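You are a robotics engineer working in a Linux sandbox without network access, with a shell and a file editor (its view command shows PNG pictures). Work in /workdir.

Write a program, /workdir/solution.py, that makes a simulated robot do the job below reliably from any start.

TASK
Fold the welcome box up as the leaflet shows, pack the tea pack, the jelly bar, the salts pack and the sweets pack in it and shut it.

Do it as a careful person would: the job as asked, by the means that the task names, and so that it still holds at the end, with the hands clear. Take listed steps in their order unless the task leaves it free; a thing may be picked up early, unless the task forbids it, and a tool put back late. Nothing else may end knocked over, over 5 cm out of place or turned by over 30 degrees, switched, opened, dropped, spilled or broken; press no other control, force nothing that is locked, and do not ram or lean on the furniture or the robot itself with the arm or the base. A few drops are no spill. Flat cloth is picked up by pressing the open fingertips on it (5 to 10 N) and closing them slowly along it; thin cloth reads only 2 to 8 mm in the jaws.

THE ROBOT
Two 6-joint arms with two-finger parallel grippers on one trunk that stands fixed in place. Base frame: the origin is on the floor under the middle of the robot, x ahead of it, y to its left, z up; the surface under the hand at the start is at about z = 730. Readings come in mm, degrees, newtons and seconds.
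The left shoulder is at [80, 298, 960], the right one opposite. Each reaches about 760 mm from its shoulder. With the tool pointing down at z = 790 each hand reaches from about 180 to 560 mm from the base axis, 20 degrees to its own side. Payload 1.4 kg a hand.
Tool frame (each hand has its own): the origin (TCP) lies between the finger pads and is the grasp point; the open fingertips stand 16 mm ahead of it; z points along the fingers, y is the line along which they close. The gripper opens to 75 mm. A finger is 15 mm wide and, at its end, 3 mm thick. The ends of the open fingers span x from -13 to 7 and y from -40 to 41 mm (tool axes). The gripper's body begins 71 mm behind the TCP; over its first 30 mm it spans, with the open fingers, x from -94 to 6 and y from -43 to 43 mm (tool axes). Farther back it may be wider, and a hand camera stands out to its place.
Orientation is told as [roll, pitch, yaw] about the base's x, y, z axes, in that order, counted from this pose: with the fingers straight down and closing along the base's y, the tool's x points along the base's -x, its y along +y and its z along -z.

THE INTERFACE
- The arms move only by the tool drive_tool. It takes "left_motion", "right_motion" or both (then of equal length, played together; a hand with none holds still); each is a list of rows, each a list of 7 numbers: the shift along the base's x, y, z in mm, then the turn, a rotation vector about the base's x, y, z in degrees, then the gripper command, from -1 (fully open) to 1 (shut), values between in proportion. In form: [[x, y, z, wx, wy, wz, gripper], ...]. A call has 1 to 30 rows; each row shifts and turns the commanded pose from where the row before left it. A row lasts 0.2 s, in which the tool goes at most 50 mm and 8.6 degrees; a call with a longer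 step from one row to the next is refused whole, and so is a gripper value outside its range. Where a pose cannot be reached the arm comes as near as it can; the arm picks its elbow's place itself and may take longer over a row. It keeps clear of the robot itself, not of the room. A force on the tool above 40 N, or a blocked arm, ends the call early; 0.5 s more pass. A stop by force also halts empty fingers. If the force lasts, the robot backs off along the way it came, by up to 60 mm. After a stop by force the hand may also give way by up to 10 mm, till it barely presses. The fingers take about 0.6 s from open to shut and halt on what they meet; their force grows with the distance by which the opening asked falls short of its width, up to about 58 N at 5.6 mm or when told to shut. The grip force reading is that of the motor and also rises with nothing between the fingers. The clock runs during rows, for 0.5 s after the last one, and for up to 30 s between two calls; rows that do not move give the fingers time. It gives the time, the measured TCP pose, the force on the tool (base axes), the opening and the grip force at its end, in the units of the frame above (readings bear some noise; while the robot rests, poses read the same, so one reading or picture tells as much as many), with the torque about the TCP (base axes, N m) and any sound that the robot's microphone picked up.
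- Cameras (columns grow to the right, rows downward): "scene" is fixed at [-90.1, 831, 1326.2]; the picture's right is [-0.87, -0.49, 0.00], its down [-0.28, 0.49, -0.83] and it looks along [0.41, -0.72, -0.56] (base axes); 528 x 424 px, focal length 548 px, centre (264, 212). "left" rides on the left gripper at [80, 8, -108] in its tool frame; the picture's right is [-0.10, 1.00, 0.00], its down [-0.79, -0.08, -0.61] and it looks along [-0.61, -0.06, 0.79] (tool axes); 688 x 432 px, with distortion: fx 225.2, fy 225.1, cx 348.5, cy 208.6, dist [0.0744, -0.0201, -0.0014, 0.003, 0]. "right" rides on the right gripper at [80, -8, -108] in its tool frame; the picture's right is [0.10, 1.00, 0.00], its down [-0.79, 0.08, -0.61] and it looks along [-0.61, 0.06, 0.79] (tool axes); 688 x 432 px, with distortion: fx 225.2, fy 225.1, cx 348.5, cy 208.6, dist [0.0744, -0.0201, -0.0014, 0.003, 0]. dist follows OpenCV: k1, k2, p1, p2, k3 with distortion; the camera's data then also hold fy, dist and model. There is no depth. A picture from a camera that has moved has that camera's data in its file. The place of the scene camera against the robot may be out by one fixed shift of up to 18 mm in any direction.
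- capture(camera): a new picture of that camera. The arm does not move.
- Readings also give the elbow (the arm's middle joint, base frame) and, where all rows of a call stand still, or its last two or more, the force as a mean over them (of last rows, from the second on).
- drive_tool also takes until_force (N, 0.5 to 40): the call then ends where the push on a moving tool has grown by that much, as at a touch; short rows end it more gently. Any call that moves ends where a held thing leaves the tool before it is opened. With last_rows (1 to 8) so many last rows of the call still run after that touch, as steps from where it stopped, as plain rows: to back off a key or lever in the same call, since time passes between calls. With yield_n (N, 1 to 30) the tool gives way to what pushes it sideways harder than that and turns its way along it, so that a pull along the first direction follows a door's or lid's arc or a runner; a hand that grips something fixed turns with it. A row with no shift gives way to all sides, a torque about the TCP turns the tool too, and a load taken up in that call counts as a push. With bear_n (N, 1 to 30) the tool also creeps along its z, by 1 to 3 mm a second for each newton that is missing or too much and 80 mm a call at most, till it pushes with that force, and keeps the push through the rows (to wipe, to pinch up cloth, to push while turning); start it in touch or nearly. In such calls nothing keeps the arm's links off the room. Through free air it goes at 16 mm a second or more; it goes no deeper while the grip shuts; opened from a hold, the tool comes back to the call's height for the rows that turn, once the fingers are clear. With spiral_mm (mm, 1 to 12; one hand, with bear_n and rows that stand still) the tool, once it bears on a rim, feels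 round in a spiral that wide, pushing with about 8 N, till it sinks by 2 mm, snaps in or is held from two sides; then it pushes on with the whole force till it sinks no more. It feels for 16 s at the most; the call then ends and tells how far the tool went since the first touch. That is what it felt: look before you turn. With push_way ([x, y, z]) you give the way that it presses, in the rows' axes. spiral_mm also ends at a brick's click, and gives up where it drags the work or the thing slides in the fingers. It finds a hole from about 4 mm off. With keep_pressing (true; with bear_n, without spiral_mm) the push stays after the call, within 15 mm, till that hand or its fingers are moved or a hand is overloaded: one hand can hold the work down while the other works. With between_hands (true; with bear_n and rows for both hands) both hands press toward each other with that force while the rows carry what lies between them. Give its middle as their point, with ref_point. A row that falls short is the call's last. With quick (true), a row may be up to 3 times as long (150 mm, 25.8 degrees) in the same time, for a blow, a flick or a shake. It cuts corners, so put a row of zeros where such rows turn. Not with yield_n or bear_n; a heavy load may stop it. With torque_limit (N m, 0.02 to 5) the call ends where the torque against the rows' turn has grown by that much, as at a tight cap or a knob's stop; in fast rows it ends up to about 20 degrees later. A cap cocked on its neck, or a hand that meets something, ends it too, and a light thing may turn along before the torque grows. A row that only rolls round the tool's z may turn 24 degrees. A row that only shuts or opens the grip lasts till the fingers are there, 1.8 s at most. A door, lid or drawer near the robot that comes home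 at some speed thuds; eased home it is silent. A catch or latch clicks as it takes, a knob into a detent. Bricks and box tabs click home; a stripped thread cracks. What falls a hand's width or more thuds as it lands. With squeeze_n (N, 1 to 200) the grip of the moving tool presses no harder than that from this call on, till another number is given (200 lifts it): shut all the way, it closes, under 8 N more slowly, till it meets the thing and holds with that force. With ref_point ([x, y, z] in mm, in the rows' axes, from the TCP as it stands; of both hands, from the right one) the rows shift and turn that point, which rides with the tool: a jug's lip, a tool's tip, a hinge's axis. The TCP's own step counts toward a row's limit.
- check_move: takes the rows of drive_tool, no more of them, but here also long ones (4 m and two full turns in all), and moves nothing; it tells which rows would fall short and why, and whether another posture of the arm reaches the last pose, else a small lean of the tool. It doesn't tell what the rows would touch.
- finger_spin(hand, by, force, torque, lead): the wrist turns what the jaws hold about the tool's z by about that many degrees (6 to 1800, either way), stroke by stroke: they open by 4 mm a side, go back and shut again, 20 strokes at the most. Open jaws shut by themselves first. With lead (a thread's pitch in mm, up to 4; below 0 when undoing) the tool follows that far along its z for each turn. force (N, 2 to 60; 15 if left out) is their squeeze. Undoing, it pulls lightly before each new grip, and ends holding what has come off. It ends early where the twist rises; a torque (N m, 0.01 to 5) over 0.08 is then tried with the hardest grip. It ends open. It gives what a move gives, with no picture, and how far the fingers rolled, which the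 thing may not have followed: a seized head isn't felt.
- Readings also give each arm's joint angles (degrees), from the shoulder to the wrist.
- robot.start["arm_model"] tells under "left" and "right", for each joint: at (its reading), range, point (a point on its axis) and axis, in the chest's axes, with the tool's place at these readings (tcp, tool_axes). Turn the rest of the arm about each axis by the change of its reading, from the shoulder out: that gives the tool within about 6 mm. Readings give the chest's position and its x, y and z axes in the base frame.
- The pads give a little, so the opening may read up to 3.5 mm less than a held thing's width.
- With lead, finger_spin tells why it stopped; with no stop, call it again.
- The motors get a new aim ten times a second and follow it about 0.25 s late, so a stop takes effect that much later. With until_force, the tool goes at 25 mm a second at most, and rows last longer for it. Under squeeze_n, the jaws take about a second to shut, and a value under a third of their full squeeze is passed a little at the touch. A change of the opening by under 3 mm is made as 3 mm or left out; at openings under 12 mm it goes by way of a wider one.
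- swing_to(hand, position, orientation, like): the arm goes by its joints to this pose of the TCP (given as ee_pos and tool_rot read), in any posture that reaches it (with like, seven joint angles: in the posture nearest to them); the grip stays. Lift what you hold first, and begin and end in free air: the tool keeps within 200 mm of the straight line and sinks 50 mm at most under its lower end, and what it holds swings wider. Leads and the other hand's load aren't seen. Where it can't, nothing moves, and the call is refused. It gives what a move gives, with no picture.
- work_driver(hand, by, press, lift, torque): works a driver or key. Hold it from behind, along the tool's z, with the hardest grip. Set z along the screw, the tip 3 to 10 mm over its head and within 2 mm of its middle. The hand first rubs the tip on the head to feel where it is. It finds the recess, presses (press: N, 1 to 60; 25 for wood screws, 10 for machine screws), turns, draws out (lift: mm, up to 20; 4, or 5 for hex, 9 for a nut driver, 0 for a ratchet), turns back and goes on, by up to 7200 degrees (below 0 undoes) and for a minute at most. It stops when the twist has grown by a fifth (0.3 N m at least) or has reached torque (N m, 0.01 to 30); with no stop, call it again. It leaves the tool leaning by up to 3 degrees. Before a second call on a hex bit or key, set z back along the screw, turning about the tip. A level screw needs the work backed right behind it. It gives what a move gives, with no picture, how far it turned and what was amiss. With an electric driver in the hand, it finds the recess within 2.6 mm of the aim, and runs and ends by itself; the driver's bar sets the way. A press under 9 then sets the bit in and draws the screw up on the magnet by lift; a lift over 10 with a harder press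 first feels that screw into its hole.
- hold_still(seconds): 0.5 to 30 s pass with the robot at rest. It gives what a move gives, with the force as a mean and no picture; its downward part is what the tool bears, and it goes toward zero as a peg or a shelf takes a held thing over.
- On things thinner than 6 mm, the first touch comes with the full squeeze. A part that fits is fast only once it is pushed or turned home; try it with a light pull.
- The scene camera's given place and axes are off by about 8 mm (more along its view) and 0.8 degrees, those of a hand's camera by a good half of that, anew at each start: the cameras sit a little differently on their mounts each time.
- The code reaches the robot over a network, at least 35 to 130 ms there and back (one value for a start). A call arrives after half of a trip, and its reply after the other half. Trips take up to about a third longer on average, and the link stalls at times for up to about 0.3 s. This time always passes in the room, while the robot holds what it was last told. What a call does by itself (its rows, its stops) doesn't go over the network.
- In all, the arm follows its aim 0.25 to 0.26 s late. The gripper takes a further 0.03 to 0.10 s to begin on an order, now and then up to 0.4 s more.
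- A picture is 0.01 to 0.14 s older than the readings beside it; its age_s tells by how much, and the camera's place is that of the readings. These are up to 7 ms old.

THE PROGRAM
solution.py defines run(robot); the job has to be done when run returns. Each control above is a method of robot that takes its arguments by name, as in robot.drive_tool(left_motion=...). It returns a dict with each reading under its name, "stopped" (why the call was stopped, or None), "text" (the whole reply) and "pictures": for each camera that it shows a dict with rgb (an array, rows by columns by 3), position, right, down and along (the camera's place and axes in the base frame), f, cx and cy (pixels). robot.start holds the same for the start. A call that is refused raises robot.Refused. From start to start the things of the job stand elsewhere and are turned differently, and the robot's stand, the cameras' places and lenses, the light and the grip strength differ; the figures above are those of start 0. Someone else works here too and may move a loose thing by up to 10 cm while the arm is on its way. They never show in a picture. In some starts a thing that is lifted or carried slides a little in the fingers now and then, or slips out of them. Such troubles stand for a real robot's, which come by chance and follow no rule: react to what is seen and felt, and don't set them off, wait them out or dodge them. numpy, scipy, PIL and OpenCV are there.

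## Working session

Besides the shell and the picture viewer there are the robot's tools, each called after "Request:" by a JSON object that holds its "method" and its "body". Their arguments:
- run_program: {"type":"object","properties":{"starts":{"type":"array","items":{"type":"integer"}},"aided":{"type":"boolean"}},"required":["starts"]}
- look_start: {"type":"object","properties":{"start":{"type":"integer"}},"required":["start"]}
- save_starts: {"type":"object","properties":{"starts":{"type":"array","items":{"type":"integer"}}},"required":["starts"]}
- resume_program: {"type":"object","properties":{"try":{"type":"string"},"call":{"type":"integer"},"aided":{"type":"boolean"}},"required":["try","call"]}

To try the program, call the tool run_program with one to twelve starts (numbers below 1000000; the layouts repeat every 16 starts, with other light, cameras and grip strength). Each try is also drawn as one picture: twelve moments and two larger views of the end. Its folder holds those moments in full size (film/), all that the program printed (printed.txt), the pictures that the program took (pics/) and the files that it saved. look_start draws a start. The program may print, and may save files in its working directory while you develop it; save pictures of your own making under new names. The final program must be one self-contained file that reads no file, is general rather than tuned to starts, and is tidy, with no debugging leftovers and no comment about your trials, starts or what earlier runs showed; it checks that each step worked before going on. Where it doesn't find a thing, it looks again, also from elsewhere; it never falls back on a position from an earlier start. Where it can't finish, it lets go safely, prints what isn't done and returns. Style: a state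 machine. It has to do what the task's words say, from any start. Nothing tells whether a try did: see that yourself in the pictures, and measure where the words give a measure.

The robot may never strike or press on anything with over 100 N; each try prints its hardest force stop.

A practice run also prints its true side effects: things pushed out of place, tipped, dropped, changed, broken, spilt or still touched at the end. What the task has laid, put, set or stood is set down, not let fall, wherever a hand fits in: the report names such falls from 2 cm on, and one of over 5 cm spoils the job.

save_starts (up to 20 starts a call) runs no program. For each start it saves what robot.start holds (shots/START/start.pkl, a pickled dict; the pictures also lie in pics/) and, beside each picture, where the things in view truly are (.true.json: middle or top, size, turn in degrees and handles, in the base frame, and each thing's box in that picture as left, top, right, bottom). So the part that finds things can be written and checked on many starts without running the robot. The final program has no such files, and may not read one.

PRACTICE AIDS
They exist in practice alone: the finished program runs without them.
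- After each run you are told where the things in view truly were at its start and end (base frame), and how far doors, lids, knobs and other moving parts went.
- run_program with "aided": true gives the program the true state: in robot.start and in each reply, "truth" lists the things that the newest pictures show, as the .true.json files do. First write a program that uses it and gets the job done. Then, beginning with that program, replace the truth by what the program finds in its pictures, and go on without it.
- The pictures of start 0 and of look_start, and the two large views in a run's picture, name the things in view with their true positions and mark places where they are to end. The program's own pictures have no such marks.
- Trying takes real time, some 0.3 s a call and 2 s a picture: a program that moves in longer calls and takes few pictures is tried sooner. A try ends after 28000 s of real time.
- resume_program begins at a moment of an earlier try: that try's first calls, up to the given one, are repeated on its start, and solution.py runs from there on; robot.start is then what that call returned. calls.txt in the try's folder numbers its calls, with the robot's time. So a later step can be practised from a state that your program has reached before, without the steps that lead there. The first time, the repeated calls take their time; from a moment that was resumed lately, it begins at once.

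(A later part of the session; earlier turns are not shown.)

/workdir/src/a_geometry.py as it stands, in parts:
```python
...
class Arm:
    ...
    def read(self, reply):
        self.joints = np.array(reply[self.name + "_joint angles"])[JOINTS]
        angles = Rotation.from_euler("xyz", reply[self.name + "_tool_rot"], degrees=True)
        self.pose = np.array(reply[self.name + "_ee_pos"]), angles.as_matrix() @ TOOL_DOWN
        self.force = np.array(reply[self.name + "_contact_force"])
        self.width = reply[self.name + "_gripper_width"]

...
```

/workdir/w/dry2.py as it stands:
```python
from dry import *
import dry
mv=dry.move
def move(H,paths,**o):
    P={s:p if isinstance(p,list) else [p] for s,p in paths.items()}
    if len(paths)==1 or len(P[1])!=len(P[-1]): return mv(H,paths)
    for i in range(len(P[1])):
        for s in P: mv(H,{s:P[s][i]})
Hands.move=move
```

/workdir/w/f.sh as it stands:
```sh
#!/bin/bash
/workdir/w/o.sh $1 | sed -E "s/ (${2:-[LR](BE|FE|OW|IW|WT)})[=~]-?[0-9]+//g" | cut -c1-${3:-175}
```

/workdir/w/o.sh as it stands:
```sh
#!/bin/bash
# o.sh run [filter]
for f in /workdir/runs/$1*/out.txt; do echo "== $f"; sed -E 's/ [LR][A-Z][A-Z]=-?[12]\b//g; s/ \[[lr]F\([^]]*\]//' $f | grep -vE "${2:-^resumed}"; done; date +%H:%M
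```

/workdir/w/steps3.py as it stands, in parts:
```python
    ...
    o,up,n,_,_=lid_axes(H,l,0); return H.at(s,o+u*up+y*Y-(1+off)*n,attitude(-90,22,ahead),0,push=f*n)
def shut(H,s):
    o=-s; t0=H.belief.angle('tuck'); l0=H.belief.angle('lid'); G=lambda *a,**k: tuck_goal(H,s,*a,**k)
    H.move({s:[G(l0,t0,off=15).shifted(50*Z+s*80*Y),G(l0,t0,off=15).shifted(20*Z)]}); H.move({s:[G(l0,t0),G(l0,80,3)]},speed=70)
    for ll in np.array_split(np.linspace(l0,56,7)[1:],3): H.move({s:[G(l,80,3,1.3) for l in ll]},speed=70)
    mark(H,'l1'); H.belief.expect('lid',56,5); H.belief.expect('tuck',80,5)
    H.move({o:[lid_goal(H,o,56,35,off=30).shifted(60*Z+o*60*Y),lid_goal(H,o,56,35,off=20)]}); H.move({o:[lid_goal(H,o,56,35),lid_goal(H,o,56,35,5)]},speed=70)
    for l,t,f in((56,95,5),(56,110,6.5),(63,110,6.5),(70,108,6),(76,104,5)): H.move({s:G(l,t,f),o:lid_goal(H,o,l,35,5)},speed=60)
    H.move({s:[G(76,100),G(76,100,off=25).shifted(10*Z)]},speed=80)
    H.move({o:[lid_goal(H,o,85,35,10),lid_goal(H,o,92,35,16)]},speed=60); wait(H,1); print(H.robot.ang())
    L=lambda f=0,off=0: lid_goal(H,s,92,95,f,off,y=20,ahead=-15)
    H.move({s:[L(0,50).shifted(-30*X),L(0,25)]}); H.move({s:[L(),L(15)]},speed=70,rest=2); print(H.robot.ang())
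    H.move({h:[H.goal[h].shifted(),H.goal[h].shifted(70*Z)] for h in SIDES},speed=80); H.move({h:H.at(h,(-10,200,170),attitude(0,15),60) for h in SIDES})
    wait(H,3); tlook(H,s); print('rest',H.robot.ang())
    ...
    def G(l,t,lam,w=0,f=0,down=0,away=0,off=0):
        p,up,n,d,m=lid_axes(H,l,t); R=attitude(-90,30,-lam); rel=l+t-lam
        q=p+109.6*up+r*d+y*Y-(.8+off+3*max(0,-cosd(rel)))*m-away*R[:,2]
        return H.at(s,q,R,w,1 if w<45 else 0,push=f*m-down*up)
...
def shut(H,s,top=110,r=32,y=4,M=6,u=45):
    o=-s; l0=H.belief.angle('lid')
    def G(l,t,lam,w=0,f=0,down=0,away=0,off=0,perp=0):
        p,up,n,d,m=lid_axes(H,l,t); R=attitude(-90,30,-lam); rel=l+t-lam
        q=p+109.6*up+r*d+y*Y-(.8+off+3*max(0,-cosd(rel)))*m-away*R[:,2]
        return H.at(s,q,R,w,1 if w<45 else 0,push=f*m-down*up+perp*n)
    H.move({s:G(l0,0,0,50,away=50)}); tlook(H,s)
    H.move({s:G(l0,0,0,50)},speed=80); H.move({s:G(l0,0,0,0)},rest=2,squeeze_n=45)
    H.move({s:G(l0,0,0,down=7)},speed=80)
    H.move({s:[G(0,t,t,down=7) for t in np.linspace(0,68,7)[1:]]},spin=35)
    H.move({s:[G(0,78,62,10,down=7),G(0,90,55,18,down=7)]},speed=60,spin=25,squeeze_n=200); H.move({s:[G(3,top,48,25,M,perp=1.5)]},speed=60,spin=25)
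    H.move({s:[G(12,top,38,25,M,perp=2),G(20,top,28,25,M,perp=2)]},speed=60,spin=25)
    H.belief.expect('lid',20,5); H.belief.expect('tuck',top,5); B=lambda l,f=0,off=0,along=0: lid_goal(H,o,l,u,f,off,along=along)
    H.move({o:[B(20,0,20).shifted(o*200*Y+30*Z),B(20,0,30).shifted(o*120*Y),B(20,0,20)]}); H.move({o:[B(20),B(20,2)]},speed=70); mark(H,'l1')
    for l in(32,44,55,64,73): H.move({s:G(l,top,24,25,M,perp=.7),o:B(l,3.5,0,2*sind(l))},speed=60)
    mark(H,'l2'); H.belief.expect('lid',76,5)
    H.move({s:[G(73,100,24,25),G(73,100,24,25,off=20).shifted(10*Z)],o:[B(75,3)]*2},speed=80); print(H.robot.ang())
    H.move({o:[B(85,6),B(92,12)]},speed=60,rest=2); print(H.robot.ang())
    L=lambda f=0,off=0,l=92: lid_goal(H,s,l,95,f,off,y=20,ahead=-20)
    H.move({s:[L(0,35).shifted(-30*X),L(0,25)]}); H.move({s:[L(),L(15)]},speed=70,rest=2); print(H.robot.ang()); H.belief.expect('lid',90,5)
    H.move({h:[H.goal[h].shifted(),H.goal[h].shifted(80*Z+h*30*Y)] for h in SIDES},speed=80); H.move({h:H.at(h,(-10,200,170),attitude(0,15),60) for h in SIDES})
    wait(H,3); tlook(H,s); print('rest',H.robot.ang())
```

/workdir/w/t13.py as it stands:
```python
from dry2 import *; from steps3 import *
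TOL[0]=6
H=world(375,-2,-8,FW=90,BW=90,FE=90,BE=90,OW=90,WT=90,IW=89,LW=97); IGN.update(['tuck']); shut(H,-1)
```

```bash
cd /workdir; w/f.sh 070 '([LR](BE|FE|OW|IW|WT|LW)|FW|BW)' | tail -n +5
```

```text
345 r(61 5 202) e(-1 -1 2) F(0 0 0) w50.2 B(373 -4 0)-9 TF=1
346 r(59 5 197) e(-3 -1 -2) F(-1 0 0) w1.0 B(374 -6 0)-8 TF=1
347 r(58 6 195) e(-4 -2 -4) F(1 -1 7) w1.0 B(373 -6 0)-8 TF=1
348 r(27 8 176) e(-1 -4 -4) F(-1 1 6) w1.0 B(373 -5 0)-8 TF=69
349 r(24 8 167) e(-2 -4 -1) F(-1 -1 8) w17.5 B(373 -5 0)-8 TF=83 LID=6
350 r(27 8 163) e(4 -5 7) F(-1 -1 7) w25.7 B(373 -5 0)-8 TF=98 LID=4
351 r(18 7 165) e(24 -6 23) F(-2 -5 10) w26.2 B(373 -5 0)-8 TF=82 LID=7
352 l(64 16 109) e(1 1 1) F(3 -1 0) B(373 -5 0)-8 TF=82 LID=7
353 l(51 16 101) e(6 1 0) F(4 0 0) B(373 -5 0)-8 TF=80 LID=9
MARK l1 call 353 t 605.6
354 r(11 6 165) e(33 -6 38) F(-7 -6 13) w26.4 | l(46 16 101) e(10 1 3) F(6 -2 3) B(373 -4 0)-9 TF=78 LID=10
355 r(6 5 163) e(42 -6 53) F(-7 -7 16) w26.9 | l(44 15 100) e(17 -1 8) F(5 0 3) B(373 -3 0)-9 TF=80 LID=12
356 r(7 5 159) e(51 -7 68) F(-11 -8 19) w27.6 | l(45 15 96) e(24 -2 10) F(7 0 5) B(373 -2 1)-9/1 TF=83 LID=16
 ! slip stopped in row 2 (
357 r(-14 -16 125) e(37 16 50) F(-2 -1 2) w25.0 | l(61 16 82) e(44 -4 2) F(2 0 1) B(396 8 19)-14/20 TF=36 LID=74 stopped in row 2 (right hand): the held thing left the tool; t
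358 r(-30 6 79) e(18 -5 4) F(-1 1 0) w24.7 | l(-13 18 73) e(-29 8 -7) F(0 0 1) B(421 -6 0)-4 TF=-1 LID=82
359 r(-28 6 67) e(22 -4 8) F(-1 0 2) w25.0 | l(-21 21 63) e(-34 11 -9) F(2 0 1) B(425 -7 0)-5 TF=-4 LID=87
MARK l2 call 359 t 613.6
360 r(-77 9 62) e(-2 -4 -10) F(0 1 -1) w24.5 | l(-13 19 60) e(-26 9 -11) F(0 0 1) B(425 -7 0)-5 TF=22 LID=87
B(425 -7 0)-5 TF=22 LID=87
361 l(-16 33 23) e(-25 22 -34) F(0 1 1) B(445 -13 0)-15 TF=50 LID=88
B(445 -13 0)-15 TF=50 LID=88
362 r(-42 27 73) e(-4 -7 -9) F(-1 -1 1) B(445 -13 0)-15 TF=50 LID=88
363 r(-83 82 4) e(-51 -57 -53) F(-1 0 4) B(445 -13 0)-15 TF=50 LID=88
B(445 -13 0)-15 TF=50 LID=88
364 l(-8 45 131) e(-15 3 -6) F(1 -1 0) | r(-38 56 126) e(-4 -6 -11) F(0 0 0) B(449 -15 0)-15 TF=28 LID=54
365 l(-25 199 166) e(-14 1 -4) F(-1 1 -1) w60.5 | r(-13 207 162) e(-4 -6 -8) F(0 1 0) w60.0 B(449 -15 0)-15 TF=28
367  look r 17/221 d (0 0 0) P (375 -2 731 -7) LID~90 TF~28 | B(449 -15 0)-15 TF=28
rest B(449 -15 0)-15 TF=28
15:24
```

```bash
cd /workdir; python - <<'E'
s=open('w/steps3.py').read()
i=s.rindex('def shut'); t=s[i:]
t=t.replace("r=32,","r=35,").replace("G(0,78,62,10,down=7),G(0,90,55,18,down=7)","G(0,78,64,8,down=7),G(0,90,60,13,down=7)").replace("G(3,top,48,25,M,perp=1.5)","G(3,102,58,20,M,perp=.5),G(5,top,55,40,M,perp=1.5)").replace("top,38,25","top,42,40").replace("top,28,25","top,30,40").replace(",24,25",",24,40")
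open('w/steps3.py','w').write(s[:i]+t)
E
cd w; python t13.py | sed -E 's/ (tip|fin|web|bod)\/(LID|TF)=[-0-9@.]+//g' | grep -v ':$'
```

```text
  shut:199 r: tip/FW=4@1.0
  shut:201 r: tip/FW=-1@1.0
  shut:201 r: tip/FW=4@0.3



rest 
```

Request:
{"method": "resume_program", "body": {"try": "066_start13", "call": 341, "aided": true}}

```text
start 13: the program ran to its end; ended at 629 s after 25 calls; force stops 0; side effects: none; picture: runs/071_start13/film.png
truly, at the start (base frame, mm): welcome box middle [361.0, -5.0, 731.0], turned -91.0 degrees; tea pack middle [442.0, 287.0, 738.0], turned -10.0 degrees; welcome box inside top [365.0, -6.0, 732.0], turned -91.0 degrees; jelly bar middle [342.0, 247.0, 738.0], turned -78.0 degrees; salts pack middle [350.0, -344.0, 738.0], turned 119.0 degrees; sweets pack middle [513.0, -325.0, 738.0], turned 50.0 degrees; welcome box right wall top middle [358.0, -158.0, 731.0], turned to 0.0 degrees (shut 90.0, open 0.0); welcome box right outer wall middle [359.0, -127.0, 731.0], turned to -0.0 degrees (shut 90.0, open 0.0); welcome box right inner wall middle [358.0, -189.0, 731.0], turned to 0.0 degrees (shut 90.0, open 0.0); welcome box right back ear middle [442.0, -122.0, 731.0], turned to 0.0 degrees (shut 90.0, open 0.0); welcome box right front ear middle [276.0, -120.0, 731.0], turned to -0.0 degrees (shut 90.0, open 0.0); welcome box left front ear middle [280.0, 111.0, 731.0], turned to -0.0 degrees (shut 90.0, open 0.0); welcome box left outer wall middle [363.0, 116.0, 731.0], turned to -0.0 degrees (shut 90.0, open 0.0); welcome box left wall top middle [363.0, 147.0, 731.0], turned to 0.0 degrees (shut 90.0, open 0.0); welcome box left inner wall middle [364.0, 178.0, 731.0], turned to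 0.0 degrees (shut 90.0, open 0.0); welcome box back wall middle [445.0, -7.0, 731.0], turned to -0.0 degrees (shut 90.0, open 0.0)
truly, at the end (base frame, mm): welcome box middle [384.0, -5.0, 731.0], turned -91.0 degrees; salts pack middle [410.0, -46.0, 740.0], turned 90.0 degrees; sweets pack middle [366.0, -46.0, 740.0], turned 89.0 degrees; welcome box left wall top middle [385.0, 86.0, 788.0], turned to 91.1 degrees (shut 90.0, open 0.0); welcome box right wall top middle [382.0, -96.0, 788.0], turned to 90.1 degrees (shut 90.0, open 0.0); welcome box left outer wall middle [385.0, 88.0, 760.0], turned to 89.5 degrees (shut 90.0, open 0.0); welcome box right front ear middle [350.0, -96.0, 758.0], turned to 89.5 degrees (shut 90.0, open 0.0); welcome box left lid wing middle [385.0, 78.0, 765.0], turned to 96.2 degrees (shut 90.0, open 0.0); welcome box left inner wall middle [385.0, 83.0, 760.0], turned to 88.4 degrees (shut 90.0, open 0.0); welcome box right outer wall middle [382.0, -99.0, 760.0], turned to 89.5 degrees (shut 90.0, open 0.0); welcome box right lid wing middle [382.0, -87.0, 765.0], turned to 97.5 degrees (shut 90.0, open 0.0); welcome box right inner wall middle [382.0, -94.0, 760.0], turned to 89.2 degrees (shut 90.0, open 0.0); welcome box lid middle [384.0, -5.0, 786.0], turned to 91.5 degrees (shut 90.0, open 0.0); welcome box front wall middle [327.0, -4.0, 759.0], turned to 89.2 degrees (shut 90.0, open 0.0); welcome box tuck flap middle [329.0, -4.0, 758.0], turned to 88.0 degrees (shut 90.0, open 0.0); welcome box back wall middle [439.0, -6.0, 760.0], turned to 90.7 degrees (shut 90.0, open 0.0)
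truly, parts that move: welcome box right wall top turns from 90 (shut) to 0 (open) degrees: 0 at the start, 0 to 90.2 on the way, 90.1 at the end; welcome box right outer wall turns from 90 (shut) to 0 (open) degrees: -0 at the start, -0 to 89.5 on the way, 89.5 at the end; welcome box right inner wall turns from 90 (shut) to 0 (open) degrees: 0 at the start, 0 to 89.2 on the way, 89.2 at the end; welcome box right back ear turns from 90 (shut) to 0 (open) degrees: 0 at the start, 0 to 0 on the way, 0 at the end; welcome box right front ear turns from 90 (shut) to 0 (open) degrees: -0 at the start, -0 to 89.5 on the way, 89.5 at the end; welcome box left front ear turns from 90 (shut) to 0 (open) degrees: -0 at the start, -0 to 89.5 on the way, 89.5 at the end; welcome box left outer wall turns from 90 (shut) to 0 (open) degrees: -0 at the start, -0 to 89.5 on the way, 89.5 at the end; welcome box left wall top turns from 90 (shut) to 0 (open) degrees: 0 at the start, 0 to 91.3 on the way, 91.1 at the end
```

```bash
cd /workdir; w/f.sh 071 '([LR](BE|FE|OW|IW|WT|LW)|FW|BW)' | tail -n +6
```

```text
346 r(59 5 201) e(-2 -1 -2) F(1 0 0) w1.2 B(373 -5 0)-8 TF=2
347 r(58 6 200) e(-3 -1 -3) F(1 0 7) w1.2 B(373 -5 0)-8 TF=2
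348 r(24 6 178) e(-2 -2 -3) F(-1 -1 6) w1.0 B(373 -5 0)-8 TF=69
349 r(19 7 166) e(-3 -3 -3) F(-2 -1 7) w14.4 B(373 -4 0)-8 TF=85 LID=6
350 r(14 6 153) e(-1 -2 0) F(-2 -1 6) w40.3 B(373 -4 0)-8 TF=115 LID=10
351 r(-10 7 138) e(-2 -3 -1) F(-3 0 5) w40.1 B(374 -4 0)-8 TF=115 LID=27
352 l(63 17 108) e(0 3 0) F(-1 1 -1) B(374 -4 0)-8 TF=115 LID=28
353 l(37 17 96) e(-7 4 -5) F(0 0 0) B(374 -4 0)-8 LID=29 TF=115
MARK l1 call 353 t 606.0
354 r(-24 10 121) e(0 -6 -4) F(-2 0 2) w39.8 | l(26 18 95) e(-9 5 -3) F(2 0 1) B(379 -6 0)-3 LID=40 TF=115
355 r(-34 10 105) e(2 -7 -2) F(-4 0 2) w39.8 | l(18 17 89) e(-8 4 -3) F(2 -2 1) B(379 -6 0)-3 TF=115 LID=50
356 r(-41 10 88) e(4 -7 0) F(-2 0 1) w39.8 | l(13 17 81) e(-8 4 -4) F(4 -2 2) B(379 -6 0)-3 TF=115 LID=61
357 r(-42 10 73) e(6 -6 1) F(-2 0 -1) w39.8 | l(9 17 74) e(-7 4 -5) F(3 -1 2) B(381 -6 0)-2 TF=115 LID=70
358 r(-40 10 58) e(9 -7 3) F(-3 0 0) w39.8 | l(8 18 69) e(-6 4 -3) F(0 0 2) B(383 -5 0)-1 TF=115 LID=77
MARK l2 call 358 t 611.3
359 r(-78 3 66) e(-2 1 -3) F(-1 0 0) w40.1 | l(8 19 66) e(-5 6 -5) F(-1 0 1) B(383 -5 0)-1 LID=80 TF=98
B(383 -5 0)-1 LID=80 TF=98
360 l(7 20 54) e(-3 7 -3) F(-1 0 13) B(383 -5 0)-1 LID=91 TF=89
B(383 -5 0)-1 LID=91 TF=89
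361 r(-43 22 81) e(-4 -1 -1) F(-1 -1 1) B(383 -5 0)-1 LID=91 TF=89
362 r(-44 23 55) e(-5 -2 -2) F(0 -1 16) B(383 -5 0)-1 LID=91 TF=88
B(383 -5 0)-1 LID=91 TF=88
363 l(4 46 134) e(-3 2 -3) F(1 -1 -1) | r(-38 50 133) e(-3 0 -4) F(0 0 -1) B(384 -5 0)-1 LID=92 TF=88
364 l(-10 199 167) e(0 -1 -3) F(0 0 -1) w60.0 | r(-13 201 169) e(-3 -1 -1) F(-1 0 1) w60.0 B(384 -5 0)-1 LID=92
366  look r 105/303 d (-3 3 -4) P (375 -3 731 -7) LID~91 TF~110 | B(384 -5 0)-1 LID=92
rest B(384 -5 0)-1 LID=92
15:27
```

```bash
cd /workdir; ls; wc -l src/* w/*.py; cat src/a_geometry.py src/b_carton.py
```

```text
pics
runs
shots
solution.py
src
start0
w
   108 src/a_geometry.py
   110 src/b_carton.py
   287 src/c_vision.py
   177 src/d_motion.py
    97 w/aid.py
   102 w/dev.py
    98 w/dry.py
     9 w/dry2.py
     6 w/film.py
    17 w/geo.py
    16 w/lib.py
     4 w/matplotlib_free.py
    11 w/sh.py
    13 w/sheet.py
   171 w/steps.py
   511 w/steps2.py
   206 w/steps3.py
    10 w/summ.py
    13 w/t1.py
    13 w/t10.py
    11 w/t11.py
    21 w/t12.py
     3 w/t13.py
    13 w/t14.py
    19 w/t15.py
    21 w/t16.py
    16 w/t2.py
    17 w/t3.py
    19 w/t4.py
    22 w/t5.py
    33 w/t6.py
    20 w/t7.py
    24 w/t8.py
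    17 w/t9.py
    82 w/vis0.py
  2317 total
import re

import cv2
import numpy as np
from scipy import ndimage
from scipy.spatial.transform import Rotation

LEFT, RIGHT = 1, -1
SIDES = (LEFT, RIGHT)
NAME = {LEFT: "left", RIGHT: "right"}
X, Y, Z = np.eye(3)
TOOL_DOWN = np.diag([-1.0, 1.0, -1.0])


class Trouble(Exception):
    """A step can't be finished."""


# ----------------------------------------------------------------------------- geometry

def vec(*values):
    return np.array(values, float)


def sind(angle):
    return np.sin(np.radians(angle))


def cosd(angle):
    return np.cos(np.radians(angle))


def wrap(angle, period=360.0):
    return (angle + period / 2) % period - period / 2


def turn(vector):
    """Rotation matrix of a rotation vector in degrees."""
    return cv2.Rodrigues(np.radians(np.asarray(vector, float)))[0]


def turn_vector(matrix):
    return Rotation.from_matrix(matrix).as_rotvec(degrees=True)


def attitude(yaw=0.0, pitch=0.0, ahead=0.0, out=0.0):
    """Axes of the left tool: pitched toward its camera, turned by yaw, then leaning to +x and +y."""
    return turn((-out, ahead, 0)) @ turn(yaw * Z) @ turn(-pitch * Y) @ TOOL_DOWN


# ----------------------------------------------------------------------------- arm

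JOINTS = [0, 1, 3, 4, 5, 6]
OPEN = 75.0
TIP, SEEN_TIP = vec(6.5, 0, 14.5), vec(7, 0, 12.5)
STIFFNESS = np.radians(vec(80, 80, 80, 10, 10, 10)) * 1000


class Arm:
    """Kinematics of one arm, its latest readings and what it was last told."""

    def __init__(self, side, start):
        self.side, self.name = side, NAME[side]
        model, chest = start["arm_model"][self.name], np.array(start["chest position"])
        self.zero = np.array(model["at"])[JOINTS]
        self.limits = np.array(model["range"])[JOINTS]
        self.points = np.array(model["point"])[JOINTS] + chest
        axes = np.array(model["axis"])[JOINTS]
        self.axes = axes / np.linalg.norm(axes, axis=1)[:, None]
        self.home = np.array(model["tcp"]) + chest
        self.home_axes = Rotation.from_matrix(np.array(model["tool_axes"]).T).as_matrix()
        self.read(start)
        self.told, self.told_width = self.pose, self.width

    def read(self, reply):
        self.joints = np.array(reply[self.name + "_joint angles"])[JOINTS]
        angles = Rotation.from_euler("xyz", reply[self.name + "_tool_rot"], degrees=True)
        self.pose = np.array(reply[self.name + "_ee_pos"]), angles.as_matrix() @ TOOL_DOWN
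        self.force = np.array(reply[self.name + "_contact_force"])
        self.width = reply[self.name + "_gripper_width"]

    def chain(self, joints):
        """TCP, tool axes, and the axis and a point of each joint."""
        frame, shift, axes, points = np.eye(3), np.zeros(3), [], []
        for axis, point, angle in zip(self.axes, self.points, joints - self.zero):
            axes.append(frame @ axis)
            points.append(frame @ point + shift)
            frame = frame @ turn(axis * angle)
            shift = points[-1] - frame @ point
        return frame @ self.home + shift, frame @ self.home_axes, np.array(axes), np.array(points)

    def solve(self, tcp, frame, joints):
        """Joint angles for a pose, from a nearby guess, and how far they miss it."""
        weight = vec(1, 1, 1, 3, 3, 3)
        for _ in range(40):
            at, at_frame, axes, points = self.chain(joints)
            miss = np.r_[tcp - at, turn_vector(frame @ at_frame.T)] * weight
            if np.abs(miss).max() < 0.1:
                break
            jac = np.vstack([np.radians(np.cross(axes, at - points)).T, axes.T]) * weight[:, None]
            step = np.linalg.solve(jac.T @ jac + 0.05 * np.eye(6), jac.T @ miss)
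            joints = np.clip(joints + step * min(1, 20 / np.abs(step).max()), *self.limits.T)
        return joints, np.linalg.norm(miss)

    def sag_levers(self, joints):
        """Level distance (in units of 100 mm) of the hand's weight from each joint's axis."""
        tcp, frame, axes, points = self.chain(joints)
        return np.sum(np.cross(tcp + frame @ vec(-35, 0, -110) - points, -Z) * axes, axis=1) / 100


# ----------------------------------------------------------------------------- the carton

CARD = 1.6
BASE_X, BASE_Y, WALL = 56.0, 93.0, 57.0


def both_halves(half):
    return half + [(x, -y) for x, y in reversed(half)]


def die_line():
    """name: (parent, point on its crease, direction away from the crease, outline), all as lying flat.

    The carton's frame lies in the middle of its base, x toward the lid and y to the left.
    """
    panels = {
        "base": (None, None, None, both_halves([(-56, 93), (56, 93)])),
        "front": ("base", (-56, 0), -X, both_halves([(-112.7, 11), (-112.7, 90.5), (-56, 90.5)])),
        "back": ("base", (56, 0), X, both_halves([(56, 90.5), (113, 90.5)])),
        "lid": ("back", (113, 0), X, both_halves([(113, 85), (222.6, 85)])),
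        "tuck": ("lid", (222.6, 0), X, both_halves([(222.6, 80.3), (255, 80.3), (265, 77.6), (272.6, 70), (275.3, 60)])),
    }
    ear = [(58, 90.5), (61, 140.5), (95.7, 140.5), (109.7, 116), (111.7, 90.5)]
    for side in SIDES:
        for name, parent, crease, outline in (
            ("front ear", "front", 90.5, [(-x, y) for x, y in ear]),
            ("back ear", "back", 90.5, ear),
            ("wing", "lid", 85, [(116, 85), (117, 92), (121, 100), (128, 109), (140, 119.5), (161, 132.8),
                                 (202.3, 132.8), (219, 85)]),
            ("outer", "base", 93, [(-56, 93), (-56, 150), (56, 150), (56, 93)]),
            ("top", ("outer", side), 150, [(-53, 150), (-53, 155), (53, 155), (53, 150)]),
            ("inner", ("top", side), 155, [(-53, 155), (-50, 209), (-18, 209), (18, 209), (50, 209), (53, 155)]),
        ):
            panels[name, side] = (parent, (0, side * crease), side * Y, [(x, side * y) for x, y in outline])
    return panels


PANELS = die_line()
CREASES = [name for name in PANELS if name != "base"]


def lineage(name):
    return [] if name == "base" else lineage(PANELS[name][0]) + [name]


def fold(place, angles):
    """Frame (axes, origin) of each panel, for a carton at place = (x, y, z, yaw)."""
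    frames = {"base": (turn(place[3] * Z), place[:3])}
    for name, angle in zip(CREASES, angles):
        parent, point, away, _ = PANELS[name]
        axes, origin = frames[parent]
        point, bend = vec(*point, 0), turn(np.cross(away, Z) * angle)
        frames[name] = axes @ bend, origin + axes @ (point - bend @ point)
    return frames


def crease_line(frames, name):
    _, point, away, _ = PANELS[name]
    axes, origin = frames[name]
    return axes @ np.cross(away, Z), origin + axes @ vec(*point, 0)


def edge_samples(step=4.0):
    """Points along all edges: their panel, place, outward direction, and whether the edge is a cut one."""
    rows = []
    for index, (name, (_, _, _, outline)) in enumerate(PANELS.items()):
        corners = np.array(outline, float)
        for a, b in zip(corners, np.roll(corners, -1, axis=0)):
            length = np.linalg.norm(b - a)
            along = (b - a) / length
            normal = vec(along[1], -along[0])
            normal *= np.sign(normal @ (a - corners.mean(axis=0)))
            for distance in np.arange(2.5, length - 2.4, step):
                point = a + along * distance
                if name == "front" and point[0] < -100 and abs(point[1]) < 13:
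                    continue
                if name[0] == "inner" and abs(point[1]) > 208 and 16 < abs(point[0]) < 41:
                    continue
                rows.append((index, *point, *normal, 0))
    for x in (-37, -33, -29, -25, -21, 21, 25, 29, 33, 37):
        for side in SIDES:
            rows += [(0, x, side * 85, 0, side, 1), (0, x, side * 89.5, 0, -side, 1)]
    rows = np.array(rows)
    flat = np.zeros(len(rows))
    return rows[:, 0].astype(int), np.c_[rows[:, 1:3], flat], np.c_[rows[:, 3:5], flat], rows[:, 5] > 0


EDGE_PANEL, EDGE_POINT, EDGE_NORMAL, EDGE_SLOT = edge_samples()
MOVED_BY = np.array([[crease in lineage(name) for crease in CREASES] for name in PANELS])


def first_hit(frames, eye, points, skip=None):
    """How far along the rays from eye to points the nearest panel lies (1 = at the point, inf = none)."""
    nearest = np.full(len(points), np.inf)
    for index, (name, (_, _, _, outline)) in enumerate(PANELS.items()):
        axes, origin = frames[name]
        start, rays = (eye - origin) @ axes, (points - eye) @ axes
        share = -start[2] / np.where(np.abs(rays[:, 2]) < 1e-9, 1e-9, rays[:, 2])
        spots = start[:2] + rays[:, :2] * share[:, None]
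        corners = np.array(outline, float)
        sides = np.roll(corners, -1, axis=0) - corners
        offsets = spots[:, None] - corners
        sense = sides[:, 0] * offsets[..., 1] - sides[:, 1] * offsets[..., 0]
        inside = ((sense >= 0).all(axis=1) | (sense <= 0).all(axis=1)) & (share > 0)
        if skip is not None:
            inside &= skip != index
        nearest = np.where(inside, np.minimum(nearest, share), nearest)
    return nearest
```

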